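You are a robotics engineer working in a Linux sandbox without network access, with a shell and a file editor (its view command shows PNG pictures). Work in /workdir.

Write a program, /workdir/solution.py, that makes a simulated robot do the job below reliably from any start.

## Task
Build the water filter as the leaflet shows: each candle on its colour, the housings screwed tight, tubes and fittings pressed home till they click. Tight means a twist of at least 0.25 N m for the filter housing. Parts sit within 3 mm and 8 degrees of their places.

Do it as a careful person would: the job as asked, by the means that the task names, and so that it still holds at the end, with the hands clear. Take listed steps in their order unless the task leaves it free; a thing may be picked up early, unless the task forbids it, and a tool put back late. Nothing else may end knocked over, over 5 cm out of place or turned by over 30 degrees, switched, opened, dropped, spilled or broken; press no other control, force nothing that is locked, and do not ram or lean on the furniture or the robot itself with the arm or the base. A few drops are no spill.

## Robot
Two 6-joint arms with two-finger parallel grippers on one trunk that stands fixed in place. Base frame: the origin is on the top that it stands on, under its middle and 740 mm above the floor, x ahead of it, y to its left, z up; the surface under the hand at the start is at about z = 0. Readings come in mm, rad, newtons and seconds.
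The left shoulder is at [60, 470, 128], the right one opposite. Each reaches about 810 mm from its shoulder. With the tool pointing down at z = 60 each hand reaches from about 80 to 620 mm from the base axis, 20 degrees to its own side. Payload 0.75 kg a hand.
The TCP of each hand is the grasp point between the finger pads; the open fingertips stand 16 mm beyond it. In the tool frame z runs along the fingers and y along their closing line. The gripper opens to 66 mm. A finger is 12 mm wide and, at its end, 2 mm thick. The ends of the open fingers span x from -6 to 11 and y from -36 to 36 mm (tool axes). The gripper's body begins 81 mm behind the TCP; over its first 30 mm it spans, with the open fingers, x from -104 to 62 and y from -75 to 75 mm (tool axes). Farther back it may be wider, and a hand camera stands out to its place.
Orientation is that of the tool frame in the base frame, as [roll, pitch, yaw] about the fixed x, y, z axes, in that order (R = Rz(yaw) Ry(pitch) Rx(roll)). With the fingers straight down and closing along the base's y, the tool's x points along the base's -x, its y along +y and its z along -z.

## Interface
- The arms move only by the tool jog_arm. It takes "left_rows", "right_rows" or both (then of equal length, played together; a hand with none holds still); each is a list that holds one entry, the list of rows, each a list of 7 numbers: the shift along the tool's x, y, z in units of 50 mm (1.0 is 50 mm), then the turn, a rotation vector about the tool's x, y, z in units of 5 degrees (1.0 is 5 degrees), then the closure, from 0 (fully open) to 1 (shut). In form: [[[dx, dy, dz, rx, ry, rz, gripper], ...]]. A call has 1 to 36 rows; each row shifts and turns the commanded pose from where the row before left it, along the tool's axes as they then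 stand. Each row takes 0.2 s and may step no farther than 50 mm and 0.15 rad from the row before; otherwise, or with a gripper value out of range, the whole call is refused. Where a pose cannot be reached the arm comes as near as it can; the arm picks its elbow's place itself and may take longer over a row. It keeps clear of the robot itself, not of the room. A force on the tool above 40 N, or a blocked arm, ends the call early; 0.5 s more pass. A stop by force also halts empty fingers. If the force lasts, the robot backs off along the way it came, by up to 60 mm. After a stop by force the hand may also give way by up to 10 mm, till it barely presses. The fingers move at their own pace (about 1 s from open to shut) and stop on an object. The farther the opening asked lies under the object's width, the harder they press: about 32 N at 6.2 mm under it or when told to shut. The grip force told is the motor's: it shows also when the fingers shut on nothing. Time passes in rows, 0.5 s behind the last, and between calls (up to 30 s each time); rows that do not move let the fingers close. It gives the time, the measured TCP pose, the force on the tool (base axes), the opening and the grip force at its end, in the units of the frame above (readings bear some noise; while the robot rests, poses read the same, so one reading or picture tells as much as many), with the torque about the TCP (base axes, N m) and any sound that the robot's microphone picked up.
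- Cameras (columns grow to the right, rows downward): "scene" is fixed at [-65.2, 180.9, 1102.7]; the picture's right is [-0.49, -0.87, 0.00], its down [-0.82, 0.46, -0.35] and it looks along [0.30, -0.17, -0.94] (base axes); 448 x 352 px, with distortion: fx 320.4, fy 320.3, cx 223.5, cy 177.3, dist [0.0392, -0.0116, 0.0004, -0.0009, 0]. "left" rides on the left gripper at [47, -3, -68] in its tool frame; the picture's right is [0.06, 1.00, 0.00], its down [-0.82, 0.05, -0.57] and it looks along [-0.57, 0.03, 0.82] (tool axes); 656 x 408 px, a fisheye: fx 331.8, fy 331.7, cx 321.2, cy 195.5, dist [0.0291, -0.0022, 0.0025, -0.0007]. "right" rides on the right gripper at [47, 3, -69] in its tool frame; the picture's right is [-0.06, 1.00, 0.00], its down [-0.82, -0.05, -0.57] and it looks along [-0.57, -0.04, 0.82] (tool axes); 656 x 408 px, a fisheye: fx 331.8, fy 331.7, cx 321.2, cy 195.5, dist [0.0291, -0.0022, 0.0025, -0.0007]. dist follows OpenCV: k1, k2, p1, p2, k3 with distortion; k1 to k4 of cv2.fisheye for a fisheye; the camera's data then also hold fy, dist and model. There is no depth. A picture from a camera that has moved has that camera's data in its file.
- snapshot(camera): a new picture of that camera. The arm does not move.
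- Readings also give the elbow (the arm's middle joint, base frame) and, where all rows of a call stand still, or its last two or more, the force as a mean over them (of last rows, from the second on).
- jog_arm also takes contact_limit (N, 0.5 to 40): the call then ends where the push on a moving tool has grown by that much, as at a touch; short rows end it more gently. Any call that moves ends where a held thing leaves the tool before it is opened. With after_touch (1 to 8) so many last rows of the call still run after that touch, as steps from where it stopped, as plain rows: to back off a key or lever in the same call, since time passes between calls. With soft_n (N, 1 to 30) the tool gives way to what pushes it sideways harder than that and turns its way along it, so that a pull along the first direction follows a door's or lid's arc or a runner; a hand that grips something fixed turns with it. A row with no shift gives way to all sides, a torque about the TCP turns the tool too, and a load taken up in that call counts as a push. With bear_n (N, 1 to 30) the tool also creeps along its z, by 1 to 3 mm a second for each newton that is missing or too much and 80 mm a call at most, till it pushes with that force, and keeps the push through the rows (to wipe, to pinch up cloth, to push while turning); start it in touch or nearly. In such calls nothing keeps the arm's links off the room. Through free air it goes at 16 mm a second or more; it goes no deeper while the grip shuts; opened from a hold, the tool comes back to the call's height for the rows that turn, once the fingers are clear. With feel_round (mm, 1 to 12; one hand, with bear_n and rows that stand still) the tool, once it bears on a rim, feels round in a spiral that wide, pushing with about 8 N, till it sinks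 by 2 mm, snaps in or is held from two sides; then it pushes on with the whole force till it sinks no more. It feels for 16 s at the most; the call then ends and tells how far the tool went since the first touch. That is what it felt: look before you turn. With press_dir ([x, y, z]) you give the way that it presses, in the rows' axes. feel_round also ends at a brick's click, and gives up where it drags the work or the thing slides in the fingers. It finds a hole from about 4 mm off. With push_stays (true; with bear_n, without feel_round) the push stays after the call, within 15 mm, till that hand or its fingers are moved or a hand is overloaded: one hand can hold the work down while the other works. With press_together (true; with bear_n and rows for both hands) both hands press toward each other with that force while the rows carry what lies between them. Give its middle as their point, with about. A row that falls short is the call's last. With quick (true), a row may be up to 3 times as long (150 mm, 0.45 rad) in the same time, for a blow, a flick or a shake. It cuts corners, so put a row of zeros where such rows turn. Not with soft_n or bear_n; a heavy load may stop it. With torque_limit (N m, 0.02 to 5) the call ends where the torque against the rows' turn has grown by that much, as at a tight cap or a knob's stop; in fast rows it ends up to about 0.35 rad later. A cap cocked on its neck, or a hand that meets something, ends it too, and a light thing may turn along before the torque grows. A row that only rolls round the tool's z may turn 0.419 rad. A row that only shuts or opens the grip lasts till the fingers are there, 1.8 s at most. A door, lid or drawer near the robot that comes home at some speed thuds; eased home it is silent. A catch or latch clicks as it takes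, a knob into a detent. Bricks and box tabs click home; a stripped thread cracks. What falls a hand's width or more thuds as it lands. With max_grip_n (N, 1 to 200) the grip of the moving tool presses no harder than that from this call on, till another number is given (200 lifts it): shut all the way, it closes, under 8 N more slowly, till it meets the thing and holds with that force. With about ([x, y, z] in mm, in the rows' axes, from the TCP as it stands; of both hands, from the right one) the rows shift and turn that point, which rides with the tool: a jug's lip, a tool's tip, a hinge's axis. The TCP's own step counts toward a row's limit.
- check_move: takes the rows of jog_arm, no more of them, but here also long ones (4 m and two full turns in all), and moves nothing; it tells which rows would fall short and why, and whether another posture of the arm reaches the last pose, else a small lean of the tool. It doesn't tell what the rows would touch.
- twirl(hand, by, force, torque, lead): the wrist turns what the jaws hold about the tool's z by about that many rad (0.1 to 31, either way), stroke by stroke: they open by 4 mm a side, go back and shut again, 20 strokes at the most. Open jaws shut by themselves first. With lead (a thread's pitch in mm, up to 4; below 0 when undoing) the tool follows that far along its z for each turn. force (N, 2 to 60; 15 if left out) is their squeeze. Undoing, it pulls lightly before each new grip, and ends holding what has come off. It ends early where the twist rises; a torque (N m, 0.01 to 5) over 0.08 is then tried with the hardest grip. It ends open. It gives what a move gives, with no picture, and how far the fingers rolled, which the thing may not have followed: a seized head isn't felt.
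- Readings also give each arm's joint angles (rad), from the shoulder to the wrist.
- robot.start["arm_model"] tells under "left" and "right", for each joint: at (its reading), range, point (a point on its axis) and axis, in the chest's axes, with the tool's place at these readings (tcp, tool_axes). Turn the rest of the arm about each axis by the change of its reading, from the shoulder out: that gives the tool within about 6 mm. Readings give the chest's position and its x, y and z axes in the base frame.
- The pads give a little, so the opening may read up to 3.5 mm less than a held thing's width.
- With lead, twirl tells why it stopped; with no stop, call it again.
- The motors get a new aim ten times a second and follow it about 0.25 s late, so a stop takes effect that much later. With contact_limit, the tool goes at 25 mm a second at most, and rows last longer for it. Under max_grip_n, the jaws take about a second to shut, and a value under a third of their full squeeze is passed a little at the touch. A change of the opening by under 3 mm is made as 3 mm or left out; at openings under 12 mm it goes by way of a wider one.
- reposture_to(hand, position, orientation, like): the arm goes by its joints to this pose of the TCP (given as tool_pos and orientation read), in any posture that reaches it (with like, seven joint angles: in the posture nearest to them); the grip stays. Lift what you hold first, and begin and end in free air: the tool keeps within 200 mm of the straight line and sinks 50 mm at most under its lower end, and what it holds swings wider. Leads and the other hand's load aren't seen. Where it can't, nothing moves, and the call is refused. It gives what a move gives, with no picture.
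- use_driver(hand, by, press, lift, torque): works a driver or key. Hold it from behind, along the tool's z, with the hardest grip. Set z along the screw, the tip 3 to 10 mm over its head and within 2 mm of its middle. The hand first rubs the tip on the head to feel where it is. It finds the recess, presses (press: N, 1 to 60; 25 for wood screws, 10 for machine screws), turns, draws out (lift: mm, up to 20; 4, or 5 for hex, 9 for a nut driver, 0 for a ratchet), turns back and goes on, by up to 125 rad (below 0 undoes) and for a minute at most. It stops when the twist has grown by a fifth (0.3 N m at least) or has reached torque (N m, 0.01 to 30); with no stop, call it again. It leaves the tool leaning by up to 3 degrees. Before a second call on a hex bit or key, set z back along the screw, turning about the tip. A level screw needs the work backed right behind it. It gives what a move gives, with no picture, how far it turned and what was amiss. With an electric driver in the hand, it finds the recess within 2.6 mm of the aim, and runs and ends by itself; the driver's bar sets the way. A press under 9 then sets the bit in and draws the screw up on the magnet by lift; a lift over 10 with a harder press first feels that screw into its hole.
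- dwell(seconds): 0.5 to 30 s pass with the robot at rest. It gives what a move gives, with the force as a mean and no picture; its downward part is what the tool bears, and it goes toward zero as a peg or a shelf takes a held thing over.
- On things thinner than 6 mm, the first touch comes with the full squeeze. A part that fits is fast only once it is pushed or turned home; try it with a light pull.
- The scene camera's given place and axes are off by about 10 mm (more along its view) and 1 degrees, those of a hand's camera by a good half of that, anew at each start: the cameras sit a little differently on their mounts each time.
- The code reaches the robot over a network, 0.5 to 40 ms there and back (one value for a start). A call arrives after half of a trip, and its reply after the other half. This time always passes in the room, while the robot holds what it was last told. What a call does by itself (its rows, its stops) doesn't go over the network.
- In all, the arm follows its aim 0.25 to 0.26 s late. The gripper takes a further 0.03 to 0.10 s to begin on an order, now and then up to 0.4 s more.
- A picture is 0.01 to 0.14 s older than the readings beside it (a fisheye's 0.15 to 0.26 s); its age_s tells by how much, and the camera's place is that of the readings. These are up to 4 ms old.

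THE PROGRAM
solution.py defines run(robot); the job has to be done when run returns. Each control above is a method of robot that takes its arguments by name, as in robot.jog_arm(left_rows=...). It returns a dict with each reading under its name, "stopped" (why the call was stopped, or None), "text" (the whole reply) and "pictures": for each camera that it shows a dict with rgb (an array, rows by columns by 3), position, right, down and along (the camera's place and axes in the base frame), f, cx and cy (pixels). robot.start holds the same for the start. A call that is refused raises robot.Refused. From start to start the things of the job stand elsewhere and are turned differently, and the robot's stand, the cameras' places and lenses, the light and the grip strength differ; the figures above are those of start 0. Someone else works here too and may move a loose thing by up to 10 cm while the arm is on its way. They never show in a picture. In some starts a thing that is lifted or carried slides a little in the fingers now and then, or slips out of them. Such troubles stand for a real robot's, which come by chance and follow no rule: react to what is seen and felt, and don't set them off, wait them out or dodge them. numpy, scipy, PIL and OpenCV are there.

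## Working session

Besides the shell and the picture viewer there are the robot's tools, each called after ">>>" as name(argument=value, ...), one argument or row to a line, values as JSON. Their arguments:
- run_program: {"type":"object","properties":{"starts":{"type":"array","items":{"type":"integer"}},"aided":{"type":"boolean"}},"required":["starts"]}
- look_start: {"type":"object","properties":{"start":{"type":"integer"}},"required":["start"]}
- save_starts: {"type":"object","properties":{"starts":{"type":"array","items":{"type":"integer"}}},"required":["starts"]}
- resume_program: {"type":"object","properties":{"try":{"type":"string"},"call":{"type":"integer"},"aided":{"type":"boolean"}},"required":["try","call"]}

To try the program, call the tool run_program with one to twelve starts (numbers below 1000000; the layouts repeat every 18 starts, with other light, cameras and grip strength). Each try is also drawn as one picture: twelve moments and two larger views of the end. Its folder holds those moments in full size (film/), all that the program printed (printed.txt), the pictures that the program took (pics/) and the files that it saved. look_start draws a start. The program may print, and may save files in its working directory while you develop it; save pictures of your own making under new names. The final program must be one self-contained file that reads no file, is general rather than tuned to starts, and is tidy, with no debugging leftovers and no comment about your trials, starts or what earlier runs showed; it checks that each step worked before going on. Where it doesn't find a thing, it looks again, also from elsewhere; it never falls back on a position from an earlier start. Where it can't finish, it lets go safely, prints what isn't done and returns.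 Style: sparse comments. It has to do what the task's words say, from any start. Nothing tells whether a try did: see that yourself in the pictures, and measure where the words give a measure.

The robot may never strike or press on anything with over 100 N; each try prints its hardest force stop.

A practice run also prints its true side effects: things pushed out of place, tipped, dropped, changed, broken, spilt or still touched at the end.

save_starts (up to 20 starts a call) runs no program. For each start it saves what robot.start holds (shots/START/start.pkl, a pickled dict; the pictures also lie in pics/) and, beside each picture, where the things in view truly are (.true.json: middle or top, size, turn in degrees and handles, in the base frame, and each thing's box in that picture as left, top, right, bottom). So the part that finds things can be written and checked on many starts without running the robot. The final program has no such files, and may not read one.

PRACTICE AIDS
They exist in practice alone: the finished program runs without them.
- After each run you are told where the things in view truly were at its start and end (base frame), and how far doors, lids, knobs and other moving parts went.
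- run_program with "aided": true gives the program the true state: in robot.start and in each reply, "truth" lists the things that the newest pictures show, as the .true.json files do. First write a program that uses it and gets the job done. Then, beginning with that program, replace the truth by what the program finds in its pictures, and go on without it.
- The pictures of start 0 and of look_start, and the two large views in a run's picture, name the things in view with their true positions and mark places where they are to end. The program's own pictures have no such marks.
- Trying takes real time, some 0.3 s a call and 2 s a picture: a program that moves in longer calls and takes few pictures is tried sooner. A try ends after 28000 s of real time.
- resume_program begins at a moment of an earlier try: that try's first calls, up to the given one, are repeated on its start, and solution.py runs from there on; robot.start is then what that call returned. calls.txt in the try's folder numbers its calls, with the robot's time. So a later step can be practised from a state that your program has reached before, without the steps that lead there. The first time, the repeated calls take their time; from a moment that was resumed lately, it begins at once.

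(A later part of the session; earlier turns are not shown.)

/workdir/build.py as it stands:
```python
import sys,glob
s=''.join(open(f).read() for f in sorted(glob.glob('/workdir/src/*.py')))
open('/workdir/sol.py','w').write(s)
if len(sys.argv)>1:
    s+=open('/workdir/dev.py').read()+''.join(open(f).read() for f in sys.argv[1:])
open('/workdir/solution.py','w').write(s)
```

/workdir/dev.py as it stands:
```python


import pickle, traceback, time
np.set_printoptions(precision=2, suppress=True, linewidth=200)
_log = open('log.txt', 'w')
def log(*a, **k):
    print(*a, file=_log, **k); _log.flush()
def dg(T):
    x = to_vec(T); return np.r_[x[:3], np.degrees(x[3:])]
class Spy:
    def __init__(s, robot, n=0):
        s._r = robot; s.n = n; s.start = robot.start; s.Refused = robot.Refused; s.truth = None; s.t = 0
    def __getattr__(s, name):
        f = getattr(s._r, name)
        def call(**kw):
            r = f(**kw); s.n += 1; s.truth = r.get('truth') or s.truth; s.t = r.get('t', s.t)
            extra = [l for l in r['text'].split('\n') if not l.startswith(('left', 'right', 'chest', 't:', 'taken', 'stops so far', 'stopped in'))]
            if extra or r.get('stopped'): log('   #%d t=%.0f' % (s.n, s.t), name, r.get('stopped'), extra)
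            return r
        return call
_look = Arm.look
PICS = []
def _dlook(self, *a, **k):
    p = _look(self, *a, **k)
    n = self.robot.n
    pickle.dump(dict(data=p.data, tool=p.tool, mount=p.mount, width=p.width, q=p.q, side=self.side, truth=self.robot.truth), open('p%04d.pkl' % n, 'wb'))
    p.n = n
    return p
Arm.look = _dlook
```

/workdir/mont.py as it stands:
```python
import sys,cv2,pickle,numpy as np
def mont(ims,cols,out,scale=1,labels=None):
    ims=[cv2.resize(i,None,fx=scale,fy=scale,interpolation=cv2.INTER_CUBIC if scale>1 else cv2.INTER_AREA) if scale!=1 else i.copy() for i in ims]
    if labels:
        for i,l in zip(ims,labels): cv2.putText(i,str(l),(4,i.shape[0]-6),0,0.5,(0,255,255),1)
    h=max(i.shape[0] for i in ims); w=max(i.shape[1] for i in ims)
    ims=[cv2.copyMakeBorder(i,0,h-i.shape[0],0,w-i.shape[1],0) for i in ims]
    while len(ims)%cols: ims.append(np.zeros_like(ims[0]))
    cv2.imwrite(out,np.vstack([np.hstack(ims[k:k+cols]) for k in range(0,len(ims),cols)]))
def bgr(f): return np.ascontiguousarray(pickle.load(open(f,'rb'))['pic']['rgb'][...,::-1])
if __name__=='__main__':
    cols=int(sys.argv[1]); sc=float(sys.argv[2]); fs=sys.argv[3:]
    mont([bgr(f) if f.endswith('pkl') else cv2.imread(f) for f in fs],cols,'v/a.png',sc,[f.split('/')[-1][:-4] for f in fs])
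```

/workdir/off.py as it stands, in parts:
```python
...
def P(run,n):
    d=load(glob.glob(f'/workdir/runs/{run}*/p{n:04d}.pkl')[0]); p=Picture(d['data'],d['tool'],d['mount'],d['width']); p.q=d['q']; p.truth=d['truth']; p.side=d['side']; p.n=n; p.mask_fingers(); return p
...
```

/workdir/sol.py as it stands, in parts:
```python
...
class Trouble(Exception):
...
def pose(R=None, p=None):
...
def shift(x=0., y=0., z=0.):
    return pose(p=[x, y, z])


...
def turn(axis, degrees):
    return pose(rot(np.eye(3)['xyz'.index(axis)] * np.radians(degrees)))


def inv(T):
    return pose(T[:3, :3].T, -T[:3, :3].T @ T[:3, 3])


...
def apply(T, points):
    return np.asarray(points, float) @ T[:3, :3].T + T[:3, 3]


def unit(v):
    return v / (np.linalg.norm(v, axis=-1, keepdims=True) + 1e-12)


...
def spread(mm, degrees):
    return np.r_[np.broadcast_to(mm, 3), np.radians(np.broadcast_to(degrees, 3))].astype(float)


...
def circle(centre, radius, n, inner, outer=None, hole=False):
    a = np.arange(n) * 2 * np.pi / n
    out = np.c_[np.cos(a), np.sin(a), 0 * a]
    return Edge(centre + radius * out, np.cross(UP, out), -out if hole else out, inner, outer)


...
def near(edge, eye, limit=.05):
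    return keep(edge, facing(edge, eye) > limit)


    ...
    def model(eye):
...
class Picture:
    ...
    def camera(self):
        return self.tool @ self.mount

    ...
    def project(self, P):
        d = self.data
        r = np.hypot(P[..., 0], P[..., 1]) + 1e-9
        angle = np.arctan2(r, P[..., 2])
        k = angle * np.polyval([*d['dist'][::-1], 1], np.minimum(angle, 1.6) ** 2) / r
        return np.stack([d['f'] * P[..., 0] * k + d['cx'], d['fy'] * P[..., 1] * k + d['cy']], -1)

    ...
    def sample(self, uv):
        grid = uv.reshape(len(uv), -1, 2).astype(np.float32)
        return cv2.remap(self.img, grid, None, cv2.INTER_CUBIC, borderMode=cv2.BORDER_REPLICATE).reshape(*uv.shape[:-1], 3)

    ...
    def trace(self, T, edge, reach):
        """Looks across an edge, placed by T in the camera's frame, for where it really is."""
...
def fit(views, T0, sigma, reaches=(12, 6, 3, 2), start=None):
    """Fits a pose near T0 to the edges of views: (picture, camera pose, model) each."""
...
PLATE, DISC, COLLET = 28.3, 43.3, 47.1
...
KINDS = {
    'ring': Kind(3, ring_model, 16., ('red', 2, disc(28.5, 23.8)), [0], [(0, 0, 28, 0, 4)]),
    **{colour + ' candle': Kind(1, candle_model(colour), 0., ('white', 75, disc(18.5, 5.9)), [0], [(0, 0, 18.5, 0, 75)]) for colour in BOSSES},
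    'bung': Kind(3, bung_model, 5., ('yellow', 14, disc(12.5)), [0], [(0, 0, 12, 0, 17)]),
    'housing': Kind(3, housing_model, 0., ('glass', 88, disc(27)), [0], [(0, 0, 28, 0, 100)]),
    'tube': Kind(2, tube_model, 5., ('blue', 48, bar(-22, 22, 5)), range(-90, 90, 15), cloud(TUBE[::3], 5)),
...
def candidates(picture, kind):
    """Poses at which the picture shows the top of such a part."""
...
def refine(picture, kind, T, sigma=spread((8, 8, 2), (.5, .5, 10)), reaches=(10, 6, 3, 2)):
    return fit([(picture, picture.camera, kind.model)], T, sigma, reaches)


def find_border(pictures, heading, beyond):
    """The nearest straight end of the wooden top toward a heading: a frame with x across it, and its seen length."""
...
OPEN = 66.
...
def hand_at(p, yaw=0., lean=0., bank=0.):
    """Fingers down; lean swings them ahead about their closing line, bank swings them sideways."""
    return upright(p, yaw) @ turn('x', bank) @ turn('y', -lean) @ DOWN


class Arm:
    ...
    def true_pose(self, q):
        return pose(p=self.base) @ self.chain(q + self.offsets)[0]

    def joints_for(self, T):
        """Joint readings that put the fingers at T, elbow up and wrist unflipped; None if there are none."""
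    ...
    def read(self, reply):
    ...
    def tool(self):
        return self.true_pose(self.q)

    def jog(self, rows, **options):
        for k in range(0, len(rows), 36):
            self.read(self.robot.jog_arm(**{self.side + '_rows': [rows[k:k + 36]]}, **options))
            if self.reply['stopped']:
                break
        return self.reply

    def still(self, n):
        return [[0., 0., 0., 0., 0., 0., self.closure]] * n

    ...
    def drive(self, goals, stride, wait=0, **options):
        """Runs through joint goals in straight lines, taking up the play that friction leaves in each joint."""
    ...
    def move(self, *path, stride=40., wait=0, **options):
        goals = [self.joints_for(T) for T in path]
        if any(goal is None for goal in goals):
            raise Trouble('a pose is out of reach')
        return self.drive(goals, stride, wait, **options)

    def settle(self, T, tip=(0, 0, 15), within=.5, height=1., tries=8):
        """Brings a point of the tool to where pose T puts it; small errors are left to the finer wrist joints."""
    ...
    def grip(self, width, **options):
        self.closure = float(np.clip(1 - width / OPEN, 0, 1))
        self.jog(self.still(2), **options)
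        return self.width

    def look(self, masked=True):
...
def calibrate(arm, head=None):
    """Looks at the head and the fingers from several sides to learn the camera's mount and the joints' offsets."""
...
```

View /workdir/v/a.png

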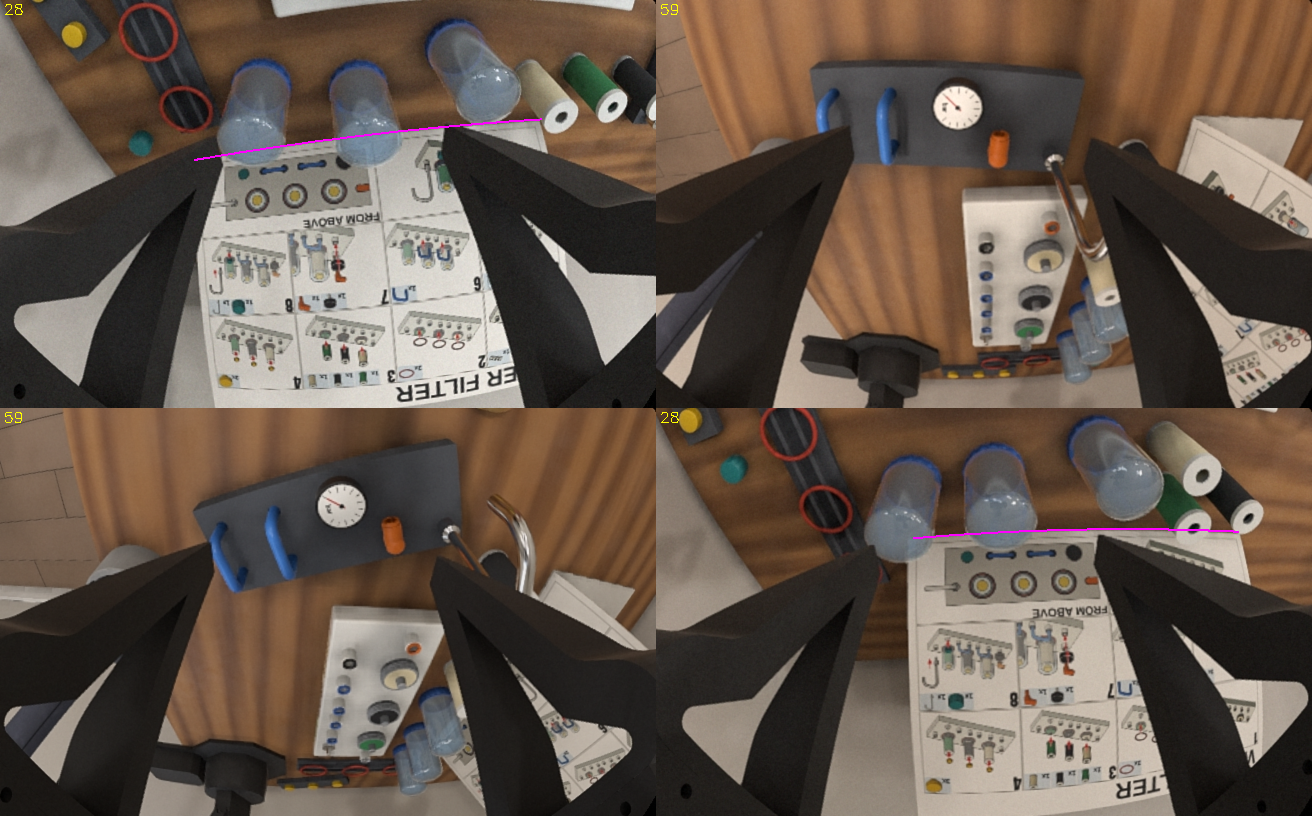

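```bash
cd /workdir && cat > src/e_room.py <<'E'


# ---------------------------------------------------------------- the work place

class Part:
    def __init__(self, name):
        self.name, self.kind = name, KINDS[name]
        self.T, self.hold, self.fitted = None, None, False

    def posts(self, T=None):
        T, posts = self.T if T is None else T, np.array(self.kind.posts, float)
        feet, tops = apply(T, posts[:, [0, 1, 3]]), apply(T, posts[:, [0, 1, 4]])
        return np.c_[(feet + tops)[:, :2] / 2, posts[:, 2], np.sort([feet[:, 2], tops[:, 2]], 0).T]

    def points(self):
        return np.concatenate([circle([x, y, z], r, 8 if r > 10 else 3, None).points for x, y, r, *ends in self.kind.posts for z in ends])


def block(xs, ys, zs):
    return np.array(np.meshgrid(*(np.linspace(a, b, int(abs(b - a) / 22) + 2) for a, b in (xs, ys, zs)))).reshape(3, -1).T


BODY = np.concatenate([block((-20, 20), (-77, 77), (-75, -105)), block((-38, 30), (-17, 17), (-87, -135)),
                       block((45, 62), (-10, 10), (-68, -97)), block((-30, 30), (-30, 30), (-160, -225))[::2],
                       apply(shift(-98, 0, -95) @ turn('y', 27), block((0, 40), (-26, 26), (0, -34)))])


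def hand_points(width):
    points = []
    for z in (15, 5, -8, -22, -38, -55, -72):
        back, front = np.interp(z, (-72, -55, 15), (-20, -28, -1.2)), np.interp(z, (-72, -55, -38, 15), (20, 30, 20, 8.7))
        faces = np.interp(z, (-55, 15), (6.5, 0)), np.interp(z, (-55, -38, 15), (28, 25, 2))
        points += [(x, side * (width / 2 + y), z) for x in np.linspace(back, front, 3) for y in faces for side in (-1, 1)]
    return np.r_[points, BODY]


class Room:
    """What is known of the things on the table."""

    def __init__(self, arms):
        self.parts = [Part(name) for name, kind in KINDS.items() for _ in range(kind.count)]
        self.fixed = [(0, 0, 55, 0, 100), (0, 0, 28, 0, 600)] + [(*arm.points[0, :2], 60, 0, 150) for arm in arms]
        self.wall = self.leaflet = self.head = None

    def posts(self, without=None):
        return np.concatenate([self.fixed] + [part.posts() for part in self.parts if part.T is not None and part is not without])

    def gaps(self, points, posts):
        across = np.hypot(points[:, :1] - posts[:, 0], points[:, 1:2] - posts[:, 1]) - posts[:, 2]
        over = np.maximum(posts[:, 3] - points[:, 2:], points[:, 2:] - posts[:, 4])
        gaps = (np.hypot(across.clip(0), over.clip(0)) + np.maximum(across, over).clip(None, 0)).min(1)
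        if self.wall is not None:
            gaps = np.minimum(gaps, 4 - apply(inv(self.wall), points)[:, 0])
        if self.leaflet is not None:
            x, y, z = apply(inv(self.leaflet[0] @ turn('y', 26)), points).T
            gaps = np.minimum(gaps, np.max([-x, np.abs(y) - self.leaflet[1], z - 295], 0))
        return gaps

    def spare(self, T, hand, posts):
        """The least room that the hand has at T, less a margin that grows toward the wrist."""
        points = apply(T, hand)
        gaps = np.minimum(self.gaps(points, posts), np.where(hand[:, 2] < -45, points[:, 2] - 30, np.inf))
        return (gaps - np.interp(hand[:, 2], (-90, 15), (8, 1.5))).min()

    def update(self, picture):
        """Takes over the places of the loose parts that a picture shows, and returns these parts."""
        picture.screens = [(shift(x, y), r + 2, z0, z1) for part in self.parts if part.fitted for x, y, r, z0, z1 in part.posts()]
        loose, sightings, seen = [part for part in self.parts if not part.fitted and part.kind.mark], [], []
        for name in {part.name for part in loose}:
            for T in candidates(picture, KINDS[name]):
                for flip in (0, 180) if name == 'elbow' else (0,):
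                    found = refine(picture, KINDS[name], T @ shift(y=flip / 12) @ turn('z', flip), reaches=(6, 3, 2))
                    whole = sum(len(edge.points) for edge in KINDS[name].model(apply(inv(found.T), picture.camera[:3, 3])))
                    if found.hits > .55 * whole and np.linalg.norm(found.T[:2, 3] - picture.camera[:2, 3]) < 340:
                        sightings.append((found.hits / whole, name, found.T))
        sightings.sort(key=lambda s: -s[0])
        sightings = [s for k, s in enumerate(sightings) if all(apart(s[2], t[2]) > (44 if s[1] == t[1] == 'tube' else 24) for t in sightings[:k])]
        for limit in (30, 140, np.inf):
            for sighting in list(sightings):
                distances = {part: 150 if part.T is None else apart(part.T, sighting[2]) for part in loose
                             if part.name == sighting[1] and part not in seen}
                part = min(distances, key=distances.get, default=None)
                if part and distances[part] < min(limit, 151):
                    part.T = sighting[2]
                    seen.append(part)
                    sightings = [s for s in sightings if s is not sighting]
        picture.screens = []
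        return seen


def apart(A, B):
    return np.linalg.norm(A[:2, 3] - B[:2, 3])


def strain(arm, T):
    """How awkward a pose is for an arm."""
    stretch = np.linalg.norm(T[:3, 3] - 200 * T[:3, 2] - arm.points[1])
    q = arm.joints_for(T) if stretch < 592 else None
    if q is None:
        return np.inf
    cramped = 170 - np.linalg.norm((T[:3, 3] - 200 * T[:3, 2] - arm.points[1])[:2])
    return (max(stretch - 500, 0) / 30) ** 2 + (max(cramped, 0) / 30) ** 2 + (q[5] / 1.2) ** 2 + q[3] ** 2 + (max(.7 - abs(q[4]), 0) / .1) ** 2


def cost(room, arm, poses, hand, posts, bound=np.inf):
    total = 0.
    for T in poses:
        spare = room.spare(T, hand, posts)
        total += ((max(14 - spare, 0) / 6) ** 2 + 30 * max(-spare, 0)) / len(poses)
    for T in poses:
        total += strain(arm, T) / len(poses) if total < bound else 0
    return total


def raised(arm, T, level):
    """T brought up to a level, and toward the shoulder if it has to be."""
    T = shift(z=max(level - T[2, 3], 0)) @ T
    inward = unit((arm.points[1] - T[:3, 3] + 200 * T[:3, 2]) * [1, 1, 0])
    for _ in range(20):
        if np.linalg.norm(T[:3, 3] - 200 * T[:3, 2] - arm.points[1]) > 594:
            T = pose(p=5 * inward) @ T
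    return T


def travel(room, arm, goal, part=None):
    """Goes up, over and down to a pose, on the lowest way that is clear for the hand and what it holds."""
    posts, hand, start, ways = room.posts(part), hand_points(max(arm.width, OPEN * (1 - arm.closure))), arm.tool, []
    for level in range(60, 361, 30):
        A, B = raised(arm, start, level), raised(arm, goal, level)
        corners = [arm.q, arm.joints_for(A), arm.joints_for(B), arm.joints_for(goal)]
        if any(q is None for q in corners):
            continue
        steps = int(np.abs(corners[2] - corners[1]).max() / .07 + apart(A, B) / 60) + 2
        swing = list(np.linspace(corners[1], corners[2], steps))
        straight = [arm.joints_for(pose(arm.true_pose(q)[:3, :3], p)) for q, p in zip(swing, np.linspace(A[:3, 3], B[:3, 3], steps))]
        for over in (swing, straight):
            if any(q is None for q in over) or np.abs(np.diff(over, axis=0)).max() > .25:
                continue
            way = [*np.linspace(*corners[:2], 4)[1:-1], *over, *np.linspace(*corners[2:], 4)[1:-1]]
            spare = np.inf
            for T in map(arm.true_pose, way):
                wanted = min(apart(T, start), apart(T, goal), 40) * .4
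                spare = min(spare, room.spare(T, hand, posts) - wanted)
                load = apply(T @ part.hold, part.points()) if part else apply(T, hand[:12])
                if wanted > 2:
                    spare = min(spare, room.gaps(load, posts).min() - wanted, load[:, 2].min() - (55 if part else 105) - wanted)
            ways.append((spare, [*over[:-1:2], *corners[2:]]))
            if spare >= 0:
                break
        if ways and ways[-1][0] >= 0:
            break
    spare, way = max(ways, key=lambda w: round(w[0]), default=(-np.inf, None))
    if spare < -12:
        raise Trouble('there is no clear way for the %s arm' % arm.side)
    if arm.drive([q for q, before in zip(way, [arm.q] + way) if np.abs(q - before).max() > 1e-4] or way[-1:], 40., wait=1):
        raise Trouble('the %s arm met something on its way' % arm.side)


def vantage(room, arm, spot):
    """A good pose from which to look down on a spot."""
    hand, posts, best = hand_points(OPEN), room.posts(), (np.inf, None)
    for lean in (0, 15, 30, -15):
        for yaw in range(-180, 180, 20):
            T = hand_at([*spot[:2], 0], yaw, lean)
            sight = T[:3, :3] @ [-.33, 0, 1]
            T[:3, 3] += sight * 275 / sight[2] - T[:3, :3] @ arm.mount[:3, 3]
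            score = (lean / 15) ** 2 + cost(room, arm, [T], hand, posts, best[0])
            if score < best[0]:
                best = score, T
    return best[1] if best[0] < 60 else None
E
cat > src/f_job.py <<'E'


# ---------------------------------------------------------------- taking parts

# How a part is held. low: height of the lowest fingertip on it; bite: from the fingertips to the middle of the contact.
Hold = namedtuple('Hold', 'low bite width opening squeeze draw yaws leans banks')
ROUND = range(-180, 180, 15)
HOLDS = {
    'ring': Hold(-1., 3, 56, 66, 2, 10, ROUND, (0,), (0,)),
    'candle': Hold(50, 12, 36, 58, 20, 10, ROUND, (0, 10, 20, 30, 40), (0,)),
    'bung': Hold(10, 4, 24, 42, 25, 18, ROUND, (0, 15, -15, 25, -25, 35, -35), (0,)),
    'housing': Hold(66, 12, 54, 66, 25, 10, ROUND, (0, 8, 16, 24), (0,)),
    'tube': Hold(39, 8, 9.5, 30, 32, 26, (90, -90), (0, 10, 20, 30, 40), (0, 10, -10, 20, -20)),
    'gauge': Hold(27.5, 7, 40, 56, 32, 26, ROUND, (0, 10, 20, 30, 40), (0,)),
    'elbow': Hold(24, 8, 16, 34, 32, 26, (90, -90), (0, 10, 20, 30, 40), (0,)),
    'cap': Hold(4, 7, 26, 46, 25, 10, ROUND, (0, 15, -15, 25, -25, 35, -35), (0,)),
}


def grasp_pose(hold, yaw, lean, bank):
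    height = hold.low + hold.bite * np.cos(np.radians(lean)) + 5 * np.sin(np.radians(abs(lean)))
    return hand_at([0, 0, height], yaw, lean, bank) @ shift(-3.75, 0, hold.bite - 15)


class Job:
    def __init__(self, robot):
        self.robot = robot
        self.right, self.left = Arm(robot, 'right'), Arm(robot, 'left')
        self.room = Room([self.right, self.left])

    def park(self, arm):
        travel(self.room, arm, hand_at([280, np.sign(arm.points[0, 1]) * 400, 260]))

    def prepare(self):
        room, right, left = self.room, self.right, self.left
        left.move(hand_at([280, 400, 280]))
        room.head = calibrate(right)
        right.closure, pictures = 0., []
        for spot, yaw, lean in (((330, -60, 225), 20, 12), ((350, -280, 230), 0, 15), ((400, -420, 230), 0, 10),
                                ((270, -400, 230), -85, 12), ((170, -350, 220), -90, 22)):
            right.move(hand_at(spot, yaw, lean), wait=1)
            pictures.append(right.look())
        right.move(hand_at([280, -400, 260]))
        room.wall = find_border(pictures[3:], -90, 450)[0]
        leaflet, length = find_border(pictures[:3], 0, room.head[0, 3] + 70)
        room.leaflet = None if leaflet is None else (leaflet, max(425 - length / 2, length / 2))
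        calibrate(left, room.head)
        left.closure = 0.
        for spot, yaw, lean in (((340, 200, 225), -60, 5), ((170, 180, 225), -60, 5)):
            left.move(hand_at(spot, yaw, lean), wait=1)
            pictures.append(left.look())
        left.move(hand_at([280, 400, 260]))
        for picture in pictures:
            room.update(picture)

    def plan(self, arm, part, seat):
        """The best way to hold a part, and the seat turned to suit it."""
        hold, posts, best = HOLDS[part.name.split()[-1]], self.room.posts(part), (np.inf, None, None)
        wide, narrow = hand_points(hold.opening), hand_points(min(hold.width + 10, OPEN))
        for bank in hold.banks:
            for lean in hold.leans:
                slant = (lean / 14) ** 2 + (bank / 10) ** 2
                if slant > best[0]:
                    continue
                picks, places = [], []
                for yaw in hold.yaws:
                    G = grasp_pose(hold, yaw, lean, bank)
                    A, B = part.T @ G, seat @ G
                    picks.append(cost(self.room, arm, [A, A @ shift(z=-25), A @ shift(z=-50), shift(z=hold.draw + 15) @ A], wide, posts, best[0]))
                    places.append(cost(self.room, arm, [B, shift(z=35) @ B], narrow, posts, best[0]))
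                i, j = (np.argmin(np.add(picks, places)),) * 2 if part.name in ('gauge', 'elbow') else (np.argmin(picks), np.argmin(places))
                if slant + picks[i] + places[j] < best[0]:
                    best = slant + picks[i] + places[j], grasp_pose(hold, hold.yaws[i], lean, bank), seat @ turn('z', hold.yaws[j] - hold.yaws[i])
                    self.chosen = hold.yaws[i], hold.yaws[j], lean, bank, round(best[0], 1)
        return best

    def find(self, arm, part):
        """Looks where the part was last seen, then around there, then over the whole table."""
        spots = [np.array([x, y]) for y in (-180, -330, -30, -480, 120, -570) for x in (420, 280, 160, 540)]
        if part.T is not None:
            last = part.T[:2, 3]
            spots = [last + step for step in ((0, 0), (-80, 0), (80, 0), (0, 80), (0, -80))] + sorted(spots, key=lambda s: np.linalg.norm(s - last))
        arm.closure = 0.
        for k, spot in enumerate(spots):
            T = vantage(self.room, arm, spot)
            if T is not None:
                travel(self.room, arm, T)
                if part in self.room.update(arm.look()):
                    return
            if k == 4:
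                part.T = None
        raise Trouble('no %s is found' % part.name)

    def take(self, arm, part, G):
        hold = HOLDS[part.name.split()[-1]]
        arm.closure = 1 - hold.opening / OPEN
        travel(self.room, arm, part.T @ G @ shift(z=-50))
        for back, sigma in ((50, spread((8, 8, 2), (1, 1, 8))), (0, spread(2, (.5, .5, 2)))):
            if not back:
                arm.move(part.T @ G @ shift(z=-28), stride=15)
                arm.move(part.T @ G @ shift(z=-6), stride=10)
                arm.move(part.T @ G, stride=6)
            found = refine(arm.look(), part.kind, part.T, sigma, (20, 10, 6, 3, 2))
            log(' take', self.robot.n, back, dg(inv(part.T) @ found.T), found.hits, found.tried, 'tool', dg(inv(found.T @ G) @ arm.tool))
            if found.hits < .5 * found.tried:
                raise Trouble('the %s is not where it was' % part.name)
            part.T = found.T
        arm.grip(0, max_grip_n=hold.squeeze)
        log(' width', arm.width, arm.reply[arm.side + '_finger_force'])
        part.hold = inv(arm.tool) @ part.T
        arm.move(shift(z=hold.draw + 15) @ arm.tool, stride=8)
        log(' width', arm.width)

    def sight(self, arm, part):
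        """Looks at the part in the hand and at the head below it."""
        picture = arm.look()
        found = refine(picture, part.kind, arm.tool @ part.hold, spread(2, 2), (12, 6, 3, 2))
        log(' hand', self.robot.n, dg(inv(arm.tool @ part.hold) @ found.T), found.hits, found.tried)
        part.hold = inv(arm.tool) @ found.T
        posts = np.concatenate([part.posts(found.T)] + [other.posts() for other in self.room.parts if other.fitted and other.name != 'ring'])
        picture.screens = [] if part.name == 'ring' else [(shift(x, y), r + 1, z0, z1) for x, y, r, z0, z1 in posts]
        head = fit([(picture, picture.camera, head_model)], self.room.head, spread((3, 3, 1.5), .3), (10, 6, 3, 2))
        log(' head', dg(inv(self.room.head) @ head.T), head.hits, head.tried)
        return head.T @ inv(self.room.head)
E
cat > exp.py <<'E'
def tru(robot,name,near):
    ts=[t for t in robot.truth or [] if name in t['name']]
    if ts:
        t=min(ts,key=lambda t:np.linalg.norm(np.array(t['centre'][:2])-near[:2])); return t['centre'],t['tilt'],t['foot_top_z'],t['size'],t['yaw']
def run(robot):
    robot=Spy(robot); J=Job(robot); J.prepare(); R=J.right; room=J.room
    log('head',dg(room.head),[(p.name,None if p.T is None else p.T[:2,3].round().tolist()) for p in room.parts])
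    def rel(seat,part): return dg(inv(seat)@R.tool@part.hold)
    for k,(y,sq) in enumerate(((90,1),(0,2),(-90,4))):
        HOLDS['ring']=HOLDS['ring']._replace(squeeze=sq)
        part=[p for p in room.parts if p.name=='ring' and not p.fitted][0]
        J.find(R,part); c,G,seat=J.plan(R,part,room.head@shift(0,y,PLATE)); log('ring',J.chosen)
        J.take(R,part,G)
        travel(room,R,shift(z=35)@seat@G,part)
        S=J.sight(R,part)@seat; log(' rel',rel(S,part))
        R.move(shift(z=18)@S@inv(part.hold),stride=6); S=J.sight(R,part)@seat; log(' rel',rel(S,part))
        R.settle(shift(z=17)@S@inv(part.hold)); log(' rel',rel(S,part))
        R.move(shift(z=2)@S@inv(part.hold),stride=3); log(' rel',rel(S,part),R.force); J.sight(R,part)
        R.grip(66); R.move(shift(z=30)@R.tool); log(' done',R.look().n,tru(robot,'ring',seat[:3,3]))
        part.T=seat; part.fitted=True
E
python3 build.py exp.py
```

```text
(no output)
```

>>> run_program(
  starts=[12],
  aided=true,
)

```text
start 12: the program ran to its end; ended at 165 s after 152 calls; force stops 1, the hardest at 41 N; side effects: none; picture: runs/009_start12/film.png
truly, at the start (base frame, mm): sealing ring middle [236.0, -454.0, 18.0], turned -87.0 degrees; sediment candle middle [405.0, -103.0, 38.0], turned -87.0 degrees; candle bung middle [260.0, -570.0, 14.0], turned -89.0 degrees; sealing ring middle [324.0, -450.0, 18.0], turned -87.0 degrees; carbon candle middle [404.0, 56.0, 38.0], turned -97.0 degrees; candle bung middle [318.0, -569.0, 14.0], turned -89.0 degrees; sealing ring middle [412.0, -446.0, 18.0], turned -87.0 degrees; mineral candle middle [408.0, -22.0, 38.0], turned -83.0 degrees; candle bung middle [376.0, -568.0, 14.0], turned -89.0 degrees; filter housing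 middle [413.0, -180.0, 50.0], turned -92.0 degrees; filter housing middle [398.0, -275.0, 50.0], turned -87.0 degrees; filter housing middle [407.0, -361.0, 50.0], turned -87.0 degrees; link tube middle [124.0, 68.0, 32.0], turned -80.0 degrees; link tube middle [173.0, 77.0, 32.0], turned -80.0 degrees; inlet elbow middle [268.0, 77.0, 25.0], turned -80.0 degrees; pressure gauge middle [225.0, 112.0, 26.0], turned -80.0 degrees
truly, at the end (base frame, mm): sealing ring middle [313.0, -258.0, 40.0], turned -77.0 degrees; sediment candle middle [405.0, -103.0, 38.0], turned -87.0 degrees; sealing ring middle [309.0, -168.0, 40.0], turned -67.0 degrees; carbon candle middle [404.0, 56.0, 38.0], turned -97.0 degrees; candle bung middle [318.0, -569.0, 14.0], turned -89.0 degrees; sealing ring middle [410.0, -443.0, 18.0], turned -87.0 degrees; mineral candle middle [408.0, -22.0, 38.0], turned -83.0 degrees; candle bung middle [376.0, -568.0, 14.0], turned -89.0 degrees; filter housing middle [413.0, -180.0, 50.0], turned -92.0 degrees; filter housing middle [398.0, -275.0, 50.0], turned -87.0 degrees; filter housing middle [407.0, -361.0, 50.0], turned -87.0 degrees; link tube middle [124.0, 68.0, 32.0], turned -80.0 degrees; link tube middle [173.0, 77.0, 32.0], turned -80.0 degrees; inlet elbow middle [268.0, 77.0, 25.0], turned -80.0 degrees; pressure gauge middle [225.0, 112.0, 26.0], turned -80.0 degrees; filter spout middle [313.0, 111.0, 87.0], turned 100.0 degrees
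```

```bash
cd /workdir; cut -c1-400 runs/009*/log.txt
```

```text
head [ 309.14 -165.76    0.      0.      0.      2.49] [('ring', [411.0, -442.0]), ('ring', [324.0, -446.0]), ('ring', [236.0, -450.0]), ('cream candle', None), ('black candle', [401.0, 59.0]), ('green candle', [407.0, -19.0]), ('bung', [377.0, -561.0]), ('bung', [319.0, -563.0]), ('bung', [259.0, -565.0]), ('housing', [411.0, -176.0]), ('housing', [398.0, -273.0]), ('housing', [407.0, -358.0]), (
ring (75, 60, 0, 0, np.float64(1.0))
 take 66 50 [ 0.69 -1.57  1.42  0.15 -0.27 -0.18] 118 120 tool [  0.36   0.21 -44.36   0.04   0.23  -0.39]
 take 71 0 [-0.36 -0.42 -0.49  0.14  0.   -0.01] 112 120 tool [-0.13  0.38 -0.88 -0.01  0.32 -0.05]
 width 54.6 1.2
   #73 t=82 jog_arm stopped in row 5 (right hand): the held thing left the tool; the commanded pose is now the measured one []
 width 31.7
 hand 76 [0. 0. 0. 0. 0. 0.] 0 69
 head [ 0.39 -0.7  -0.32 -0.17 -0.32 -0.25] 70 87
 rel [ 0.35 -2.73 28.23 -1.11 -0.61  0.61]
 hand 79 [0. 0. 0. 0. 0. 0.] 0 69
 head [ 0.29 -0.67 -0.34 -0.12 -0.24 -0.25] 69 87
 rel [ 0.46 -2.08 27.6  -0.19 -0.17 -0.06]
   #81 t=90 jog_arm stopped in row 2 (right hand): the force on the tool passed its limit at 41 N (the readings are from after the stop); the commanded pose is now the measured one []
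 rel [ 0.11 -1.62 27.81 -0.15 -0.   -0.18]
 rel [ 0.48 -1.49 27.8   1.   -0.37 -0.21] [ -7.  -12.9  35.8]
 hand 84 [0. 0. 0. 0. 0. 0.] 0 69
 head [ 0.2  -0.77 -0.61  0.04 -0.27 -0.18] 64 84
 done 88 ([329.0, -450.0, 18.0], 0, [16.0, 20.0], [56.0, 56.0, 4.0], -88.0)
ring (15, 30, 0, 0, np.float64(0.1))
 take 94 50 [-0.04 -1.04  1.52 -0.02 -0.41  0.19] 117 120 tool [ -0.75   2.34 -45.93  -0.34   0.38   0.  ]
 take 99 0 [ 0.24 -0.44 -0.72 -0.05 -0.1   0.01] 113 117 tool [-0.13  1.93 -0.14 -0.48 -0.05  0.22]
 width 29.9 2.0
 width 30.1
 hand 104 [ 0.53 -0.86 -0.43 -0.04  0.78 -0.  ] 10 81
 head [ 0.86 -0.21 -0.05 -0.15 -0.   -0.24] 105 168
 rel [-1.14 -3.89 32.02 -1.37  0.54  0.58]
 hand 107 [-1.22  2.59  0.5   0.25 -0.51  0.12] 109 110
 head [ 0.8  -0.26  0.   -0.05  0.07 -0.18] 71 149
 rel [-0.73  3.64 17.81  0.28 -0.6  -0.34]
 rel [-0.35 -0.12 16.8   0.06 -0.26 -0.22]
 rel [ 1.18  0.36  5.96  0.74 -0.45 -0.09] [-0.3  2.   6.2]
 hand 114 [-0.62 -0.09  7.01 -1.71  5.29 -0.01] 48 103
 head [ 1.15 -0.07  0.32 -0.02  0.14 -0.23] 75 131
 done 118 ([309.0, -168.0, 40.0], 11, [32.0, 48.0], [56.0, 56.0, 4.0], -67.0)
ring (0, 15, 0, 0, np.float64(0.1))
 take 124 50 [-1.82 -0.35  1.42  0.2  -0.44  0.4 ] 114 120 tool [ -4.2    3.31 -50.03  -0.01   1.16   0.05]
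 take 129 0 [ 0.16 -0.75 -0.59 -0.04 -0.15 -0.01] 113 120 tool [ 0.55  1.01  0.5  -0.19  0.21  0.42]
 width 28.4 4.4
 width 28.4
 hand 134 [-0.05 -0.29 -0.56  0.12  0.62  0.13] 9 79
 head [ 1.92  0.23  0.79  0.05  0.12 -0.16] 89 117
 rel [-0.55 -2.78 32.71 -0.89  0.18  1.05]
 hand 137 [-0.43  1.45  0.72 -0.08 -0.18 -0.01] 106 109
 head [ 1.98  0.14  1.07  0.13  0.16 -0.2 ] 62 105
 rel [-0.25  0.59 18.23 -0.32 -0.11 -0.35]
 rel [-0.13 -0.57 16.46  0.06 -0.19  0.09]
 rel [ 0.47  0.04  5.48  0.16 -0.31 -0.23] [2.1 1.3 6.4]
 hand 148 [ 0.79  0.38  7.72  0.07  4.94 -0.05] 37 100
 head [ 2.01 -0.15  0.8   0.1   0.1  -0.28] 84 98
 done 152 ([313.0, -258.0, 40.0], 14, [31.0, 50.0], [56.0, 56.0, 4.0], -77.0)
```

```bash
cd /workdir && python3 off.py 009 2 71 76 104 107 114 118
```

```text
(no output)
```

View /workdir/v/a.png

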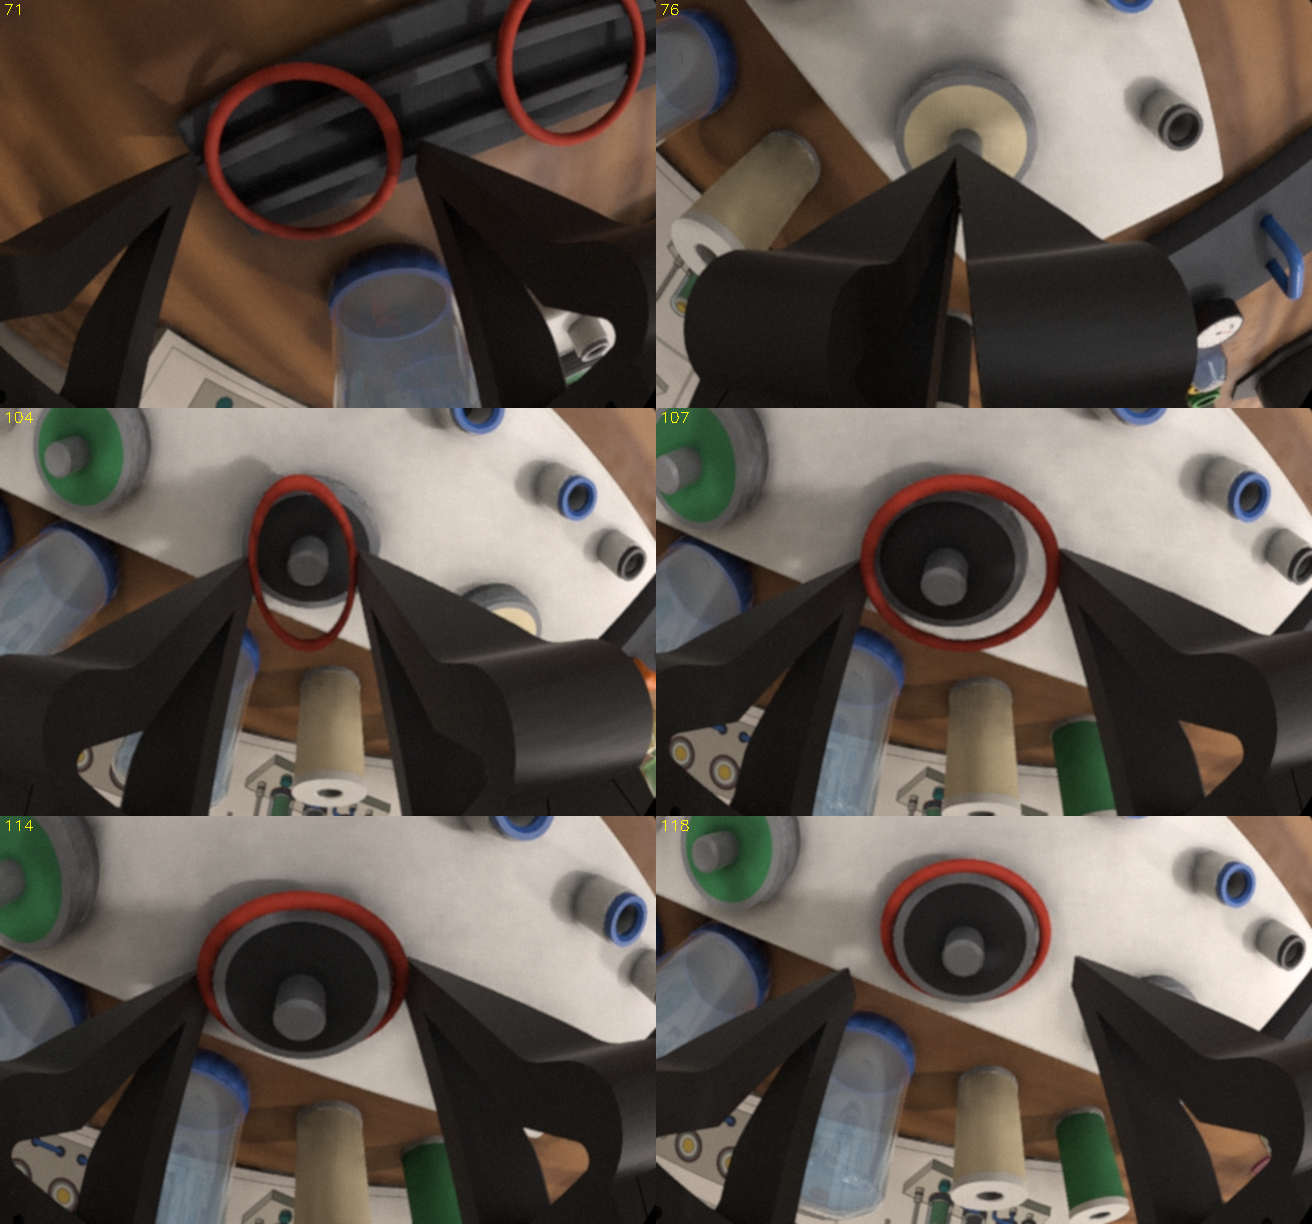

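```bash
cd /workdir && cat >> dev.py <<'E'
STATE = None
def save_state(J):
    arms = {a.side: {k: getattr(a, k) for k in ('offsets', 'base', 'slack', 'mount', 'closure', 'axes', 'points', 'zero', 'limits', 'home', 'side')} for a in (J.right, J.left)}
    room = {k: v for k, v in vars(J.room).items() if k != 'parts'}
    parts = [{k: v for k, v in vars(p).items() if k != 'kind'} for p in J.room.parts]
    pickle.dump((J.robot.n, arms, room, parts), open('s%04d.pkl' % J.robot.n, 'wb')); log('STATE', J.robot.n)
def checkpoint(J):
    J.right.jog(J.right.still(1)); save_state(J)
def begin(robot):
    if STATE is None:
        J = Job(Spy(robot)); J.prepare(); checkpoint(J); return J
    import base64
    n, arms, room, parts = pickle.loads(base64.b64decode(STATE)); robot = Spy(robot, n)
    init = Arm.__init__
    def restore(a, robot, side):
        a.robot = robot; vars(a).update(arms[side]); a.read(robot.start)
    Arm.__init__ = restore; J = Job(robot); Arm.__init__ = init
    vars(J.room).update(room)
    for p, d in zip(J.room.parts, parts): vars(p).update(d)
    return J
def tru(robot, name, near):
    ts = [t for t in robot.truth or [] if name in t['name']]
    if ts:
        t = min(ts, key=lambda t: np.linalg.norm(np.array(t['centre'][:2]) - near[:2])); return t['centre'], 'tilt', t['tilt'], t['foot_top_z'], 'yaw', t['yaw']
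E
cat > build.py <<'E'
import sys,glob,base64
s=''.join(open(f).read() for f in sorted(glob.glob('/workdir/src/*.py')))
open('/workdir/sol.py','w').write(s)
if len(sys.argv)>1:
    s+=open('/workdir/dev.py').read()
    for f in sys.argv[1:]:
        s+=open(f).read() if f.endswith('.py') else 'STATE = %r\n'%base64.b64encode(open(f,'rb').read())
open('/workdir/solution.py','w').write(s)
E
cat > t10.py <<'E'
from off import *
for n in (25,28):
    p=P('009',n)
    for T in candidates(p,KINDS['cream candle']):
        f=refine(p,KINDS['cream candle'],T,reaches=(6,3,2)); Tc=inv(p.camera)@f.T
        print(n,f.T[:3,3],f.hits,f.tried,[(len(p.trace(Tc,e,2)[0]),len(e.points)) for e in KINDS['cream candle'].model(inv(Tc)[:3,3])])
        e=inv(Tc)[:3,3]; d=unit(e*[1,1,0])*17.8; c=p.sample(p.project(apply(Tc,np.array([d+[0,0,z] for z in (10,25,40,60)])))); print(cv2.cvtColor(c[None],cv2.COLOR_RGB2HSV)[0].ravel())
E
python3 t10.py
cat > exp.py <<'E'
def run(robot):
    J=begin(robot); robot=J.robot; R=J.right; room=J.room
    def rel(seat,part): return dg(inv(seat)@R.tool@part.hold)
    def check(seat):
        p=R.look(); f=refine(p,KINDS['ring'],shift(z=5)@seat,spread((2,2,8),8),(20,10,6,3,2)); log(' check',p.n,dg(inv(seat)@f.T),f.hits,f.tried,tru(robot,'ring',seat[:3,3]))
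    for k,(y,w,z) in enumerate(((90,53,14),(0,50,12),(-90,53,6))):
        HOLDS['ring']=HOLDS['ring']._replace(width=w,low=-2)
        part=[p for p in room.parts if p.name=='ring' and not p.fitted][-1]
        J.find(R,part); c,G,seat=J.plan(R,part,room.head@shift(0,y,PLATE)); log('ring',J.chosen)
        g=R.grip; R.grip=lambda *a,**k: g(w); J.take(R,part,G); R.grip=g
        travel(room,R,shift(z=35)@seat@G,part)
        S=J.sight(R,part)@seat; log(' rel',rel(S,part),R.width,R.reply['right_finger_force'])
        R.move(shift(z=18)@S@inv(part.hold),stride=6); S=J.sight(R,part)@seat; log(' rel',rel(S,part),R.width,R.reply['right_finger_force'])
        R.settle(shift(z=17)@S@inv(part.hold)); log(' rel',rel(S,part))
        R.move(shift(z=z)@S@inv(part.hold),stride=3); log(' rel',rel(S,part),R.force); J.sight(R,part)
        R.grip(66); R.move(shift(z=30)@S@G); check(S)
        part.T=seat; part.fitted=True
        R.grip(49.5); R.settle(S@grasp_pose(HOLDS['ring']._replace(low=21),J.chosen[0],0,0)); R.jog(R.still(15),bear_n=8); log(' pressed',apply(inv(S)@R.tool,[3.75,0,15]),R.force)
        R.move(shift(z=30)@S@G); check(S)
E
python3 build.py exp.py
```

```text
25 [403.63 -99.43  -0.26] 66 142 [(33, 33), (17, 23), (30, 30), (13, 16), (13, 16), (10, 23)]
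[42.56  0.19  0.54 43.9   0.21  0.69 48.35  0.17  0.83 45.92  0.18  0.82]
25 [405.05 -19.78   0.75] 38 142 [(5, 32), (3, 24), (30, 30), (0, 16), (0, 16), (0, 24)]
[138.05   0.4    0.31 138.96   0.47   0.38 137.7    0.5    0.45 139.02   0.51   0.47]
25 [503.24 -27.39  -0.25] 14 145 [(0, 32), (0, 26), (19, 30), (0, 16), (0, 16), (0, 26)]
[ 21.84   0.01   0.9   87.23   0.08   0.44  66.14   0.04   0.58 107.     0.03   0.49]
25 [589.4  -10.78  -0.09] 29 147 [(7, 31), (0, 27), (23, 30), (0, 16), (0, 16), (4, 27)]
[ 48.32   0.38   0.63 183.09   0.01   0.89 101.79   0.01   0.96  44.14   0.04   0.71]
25 [600.1   42.45  -0.21] 21 147 [(5, 31), (0, 27), (24, 30), (0, 16), (0, 16), (0, 27)]
[144.45   0.     1.   118.32   0.     1.   179.28   0.01   0.99  62.65   0.04   0.66]
25 [ 482.65 -257.77    0.09] 17 147 [(8, 31), (0, 27), (22, 30), (0, 16), (0, 16), (0, 27)]
[210.67   0.19   0.59  24.05   0.2    0.45  27.44   0.51   0.32  35.38   0.01   0.77]
25 [464.4  -19.28  -0.19] 22 146 [(5, 32), (0, 26), (27, 30), (0, 16), (0, 16), (0, 26)]
[217.48   0.03   1.03 201.5    0.02   1.01 208.32   0.01   0.92 186.89   0.     0.94]
28 [409.01 -18.18   0.27] 50 147 [(25, 31), (0, 26), (30, 30), (0, 16), (0, 16), (0, 27)]
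[137.04   0.53   0.25 132.53   0.47   0.33 132.4    0.51   0.38 135.25   0.51   0.41]
28 [407.1  -97.97  -0.7 ] 63 146 [(16, 32), (15, 26), (30, 30), (14, 16), (14, 16), (11, 26)]
[42.78  0.21  0.38 40.97  0.23  0.51 42.41  0.22  0.61 46.12  0.22  0.69]
28 [ 487.7  -298.47    0.05] 25 143 [(2, 31), (0, 25), (30, 30), (1, 16), (1, 16), (1, 25)]
[11.53  0.07  0.54 26.81  0.51  0.51 25.31  0.51  0.46 29.39  0.51  0.41]
28 [ 480.76 -263.24   -0.18] 13 146 [(0, 32), (0, 26), (20, 30), (0, 16), (0, 16), (0, 26)]
[211.17   0.18   0.67 210.4    0.16   0.64  24.58   0.36   0.49  27.43   0.52   0.39]
28 [ 473.72 -229.23   -0.37] 17 146 [(2, 32), (0, 25), (25, 30), (0, 16), (1, 16), (0, 26)]
[23.79  0.27  0.5  26.19  0.5   0.48 25.6   0.48  0.54 25.68  0.51  0.37]
28 [ 640.59 -180.51    0.5 ] 10 146 [(0, 30), (0, 26), (14, 30), (0, 16), (0, 16), (0, 28)]
[30.38  0.02  0.99 34.76  0.01  0.53 54.23  0.04  0.71  4.22  0.26  0.67]
28 [472.63 -56.74  -0.09] 16 146 [(4, 31), (0, 26), (22, 30), (0, 16), (0, 16), (1, 27)]
[26.42  0.49  0.44 21.29  0.01  0.83 48.99  0.02  0.9  94.15  0.09  0.46]
```

>>> run_program(
  starts=[12],
  aided=true,
)

```text
start 12: the program ran to its end; ended at 186 s after 180 calls; force stops 0; side effects: none; picture: runs/010_start12/film.png
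truly, at the start (base frame, mm): sealing ring middle [236.0, -454.0, 18.0], turned -87.0 degrees; sediment candle middle [405.0, -103.0, 38.0], turned -87.0 degrees; candle bung middle [260.0, -570.0, 14.0], turned -89.0 degrees; sealing ring middle [324.0, -450.0, 18.0], turned -87.0 degrees; carbon candle middle [404.0, 56.0, 38.0], turned -97.0 degrees; candle bung middle [318.0, -569.0, 14.0], turned -89.0 degrees; sealing ring middle [412.0, -446.0, 18.0], turned -87.0 degrees; mineral candle middle [408.0, -22.0, 38.0], turned -83.0 degrees; candle bung middle [376.0, -568.0, 14.0], turned -89.0 degrees; filter housing middle [413.0, -180.0, 50.0], turned -92.0 degrees; filter housing middle [398.0, -275.0, 50.0], turned -87.0 degrees; filter housing middle [407.0, -361.0, 50.0], turned -87.0 degrees; link tube middle [124.0, 68.0, 32.0], turned -80.0 degrees; link tube middle [173.0, 77.0, 32.0], turned -80.0 degrees; inlet elbow middle [268.0, 77.0, 25.0], turned -80.0 degrees; pressure gauge middle [225.0, 112.0, 26.0], turned -80.0 degrees
truly, at the end (base frame, mm): sealing ring middle [241.0, -454.0, 18.0], turned -85.0 degrees; sediment candle middle [405.0, -103.0, 38.0], turned -87.0 degrees; sealing ring middle [327.0, -450.0, 18.0], turned -85.0 degrees; carbon candle middle [404.0, 56.0, 38.0], turned -97.0 degrees; candle bung middle [318.0, -569.0, 14.0], turned -89.0 degrees; sealing ring middle [412.0, -446.0, 18.0], turned -88.0 degrees; mineral candle middle [408.0, -22.0, 38.0], turned -83.0 degrees; candle bung middle [376.0, -568.0, 14.0], turned -89.0 degrees; filter housing middle [413.0, -180.0, 50.0], turned -92.0 degrees; filter housing middle [398.0, -275.0, 50.0], turned -87.0 degrees; filter housing middle [407.0, -361.0, 50.0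], turned -87.0 degrees; link tube middle [124.0, 68.0, 32.0], turned -80.0 degrees; link tube middle [173.0, 77.0, 32.0], turned -80.0 degrees; inlet elbow middle [268.0, 77.0, 25.0], turned -80.0 degrees; pressure gauge middle [225.0, 112.0, 26.0], turned -80.0 degrees; filter spout middle [313.0, 111.0, 87.0], turned 100.0 degrees
```

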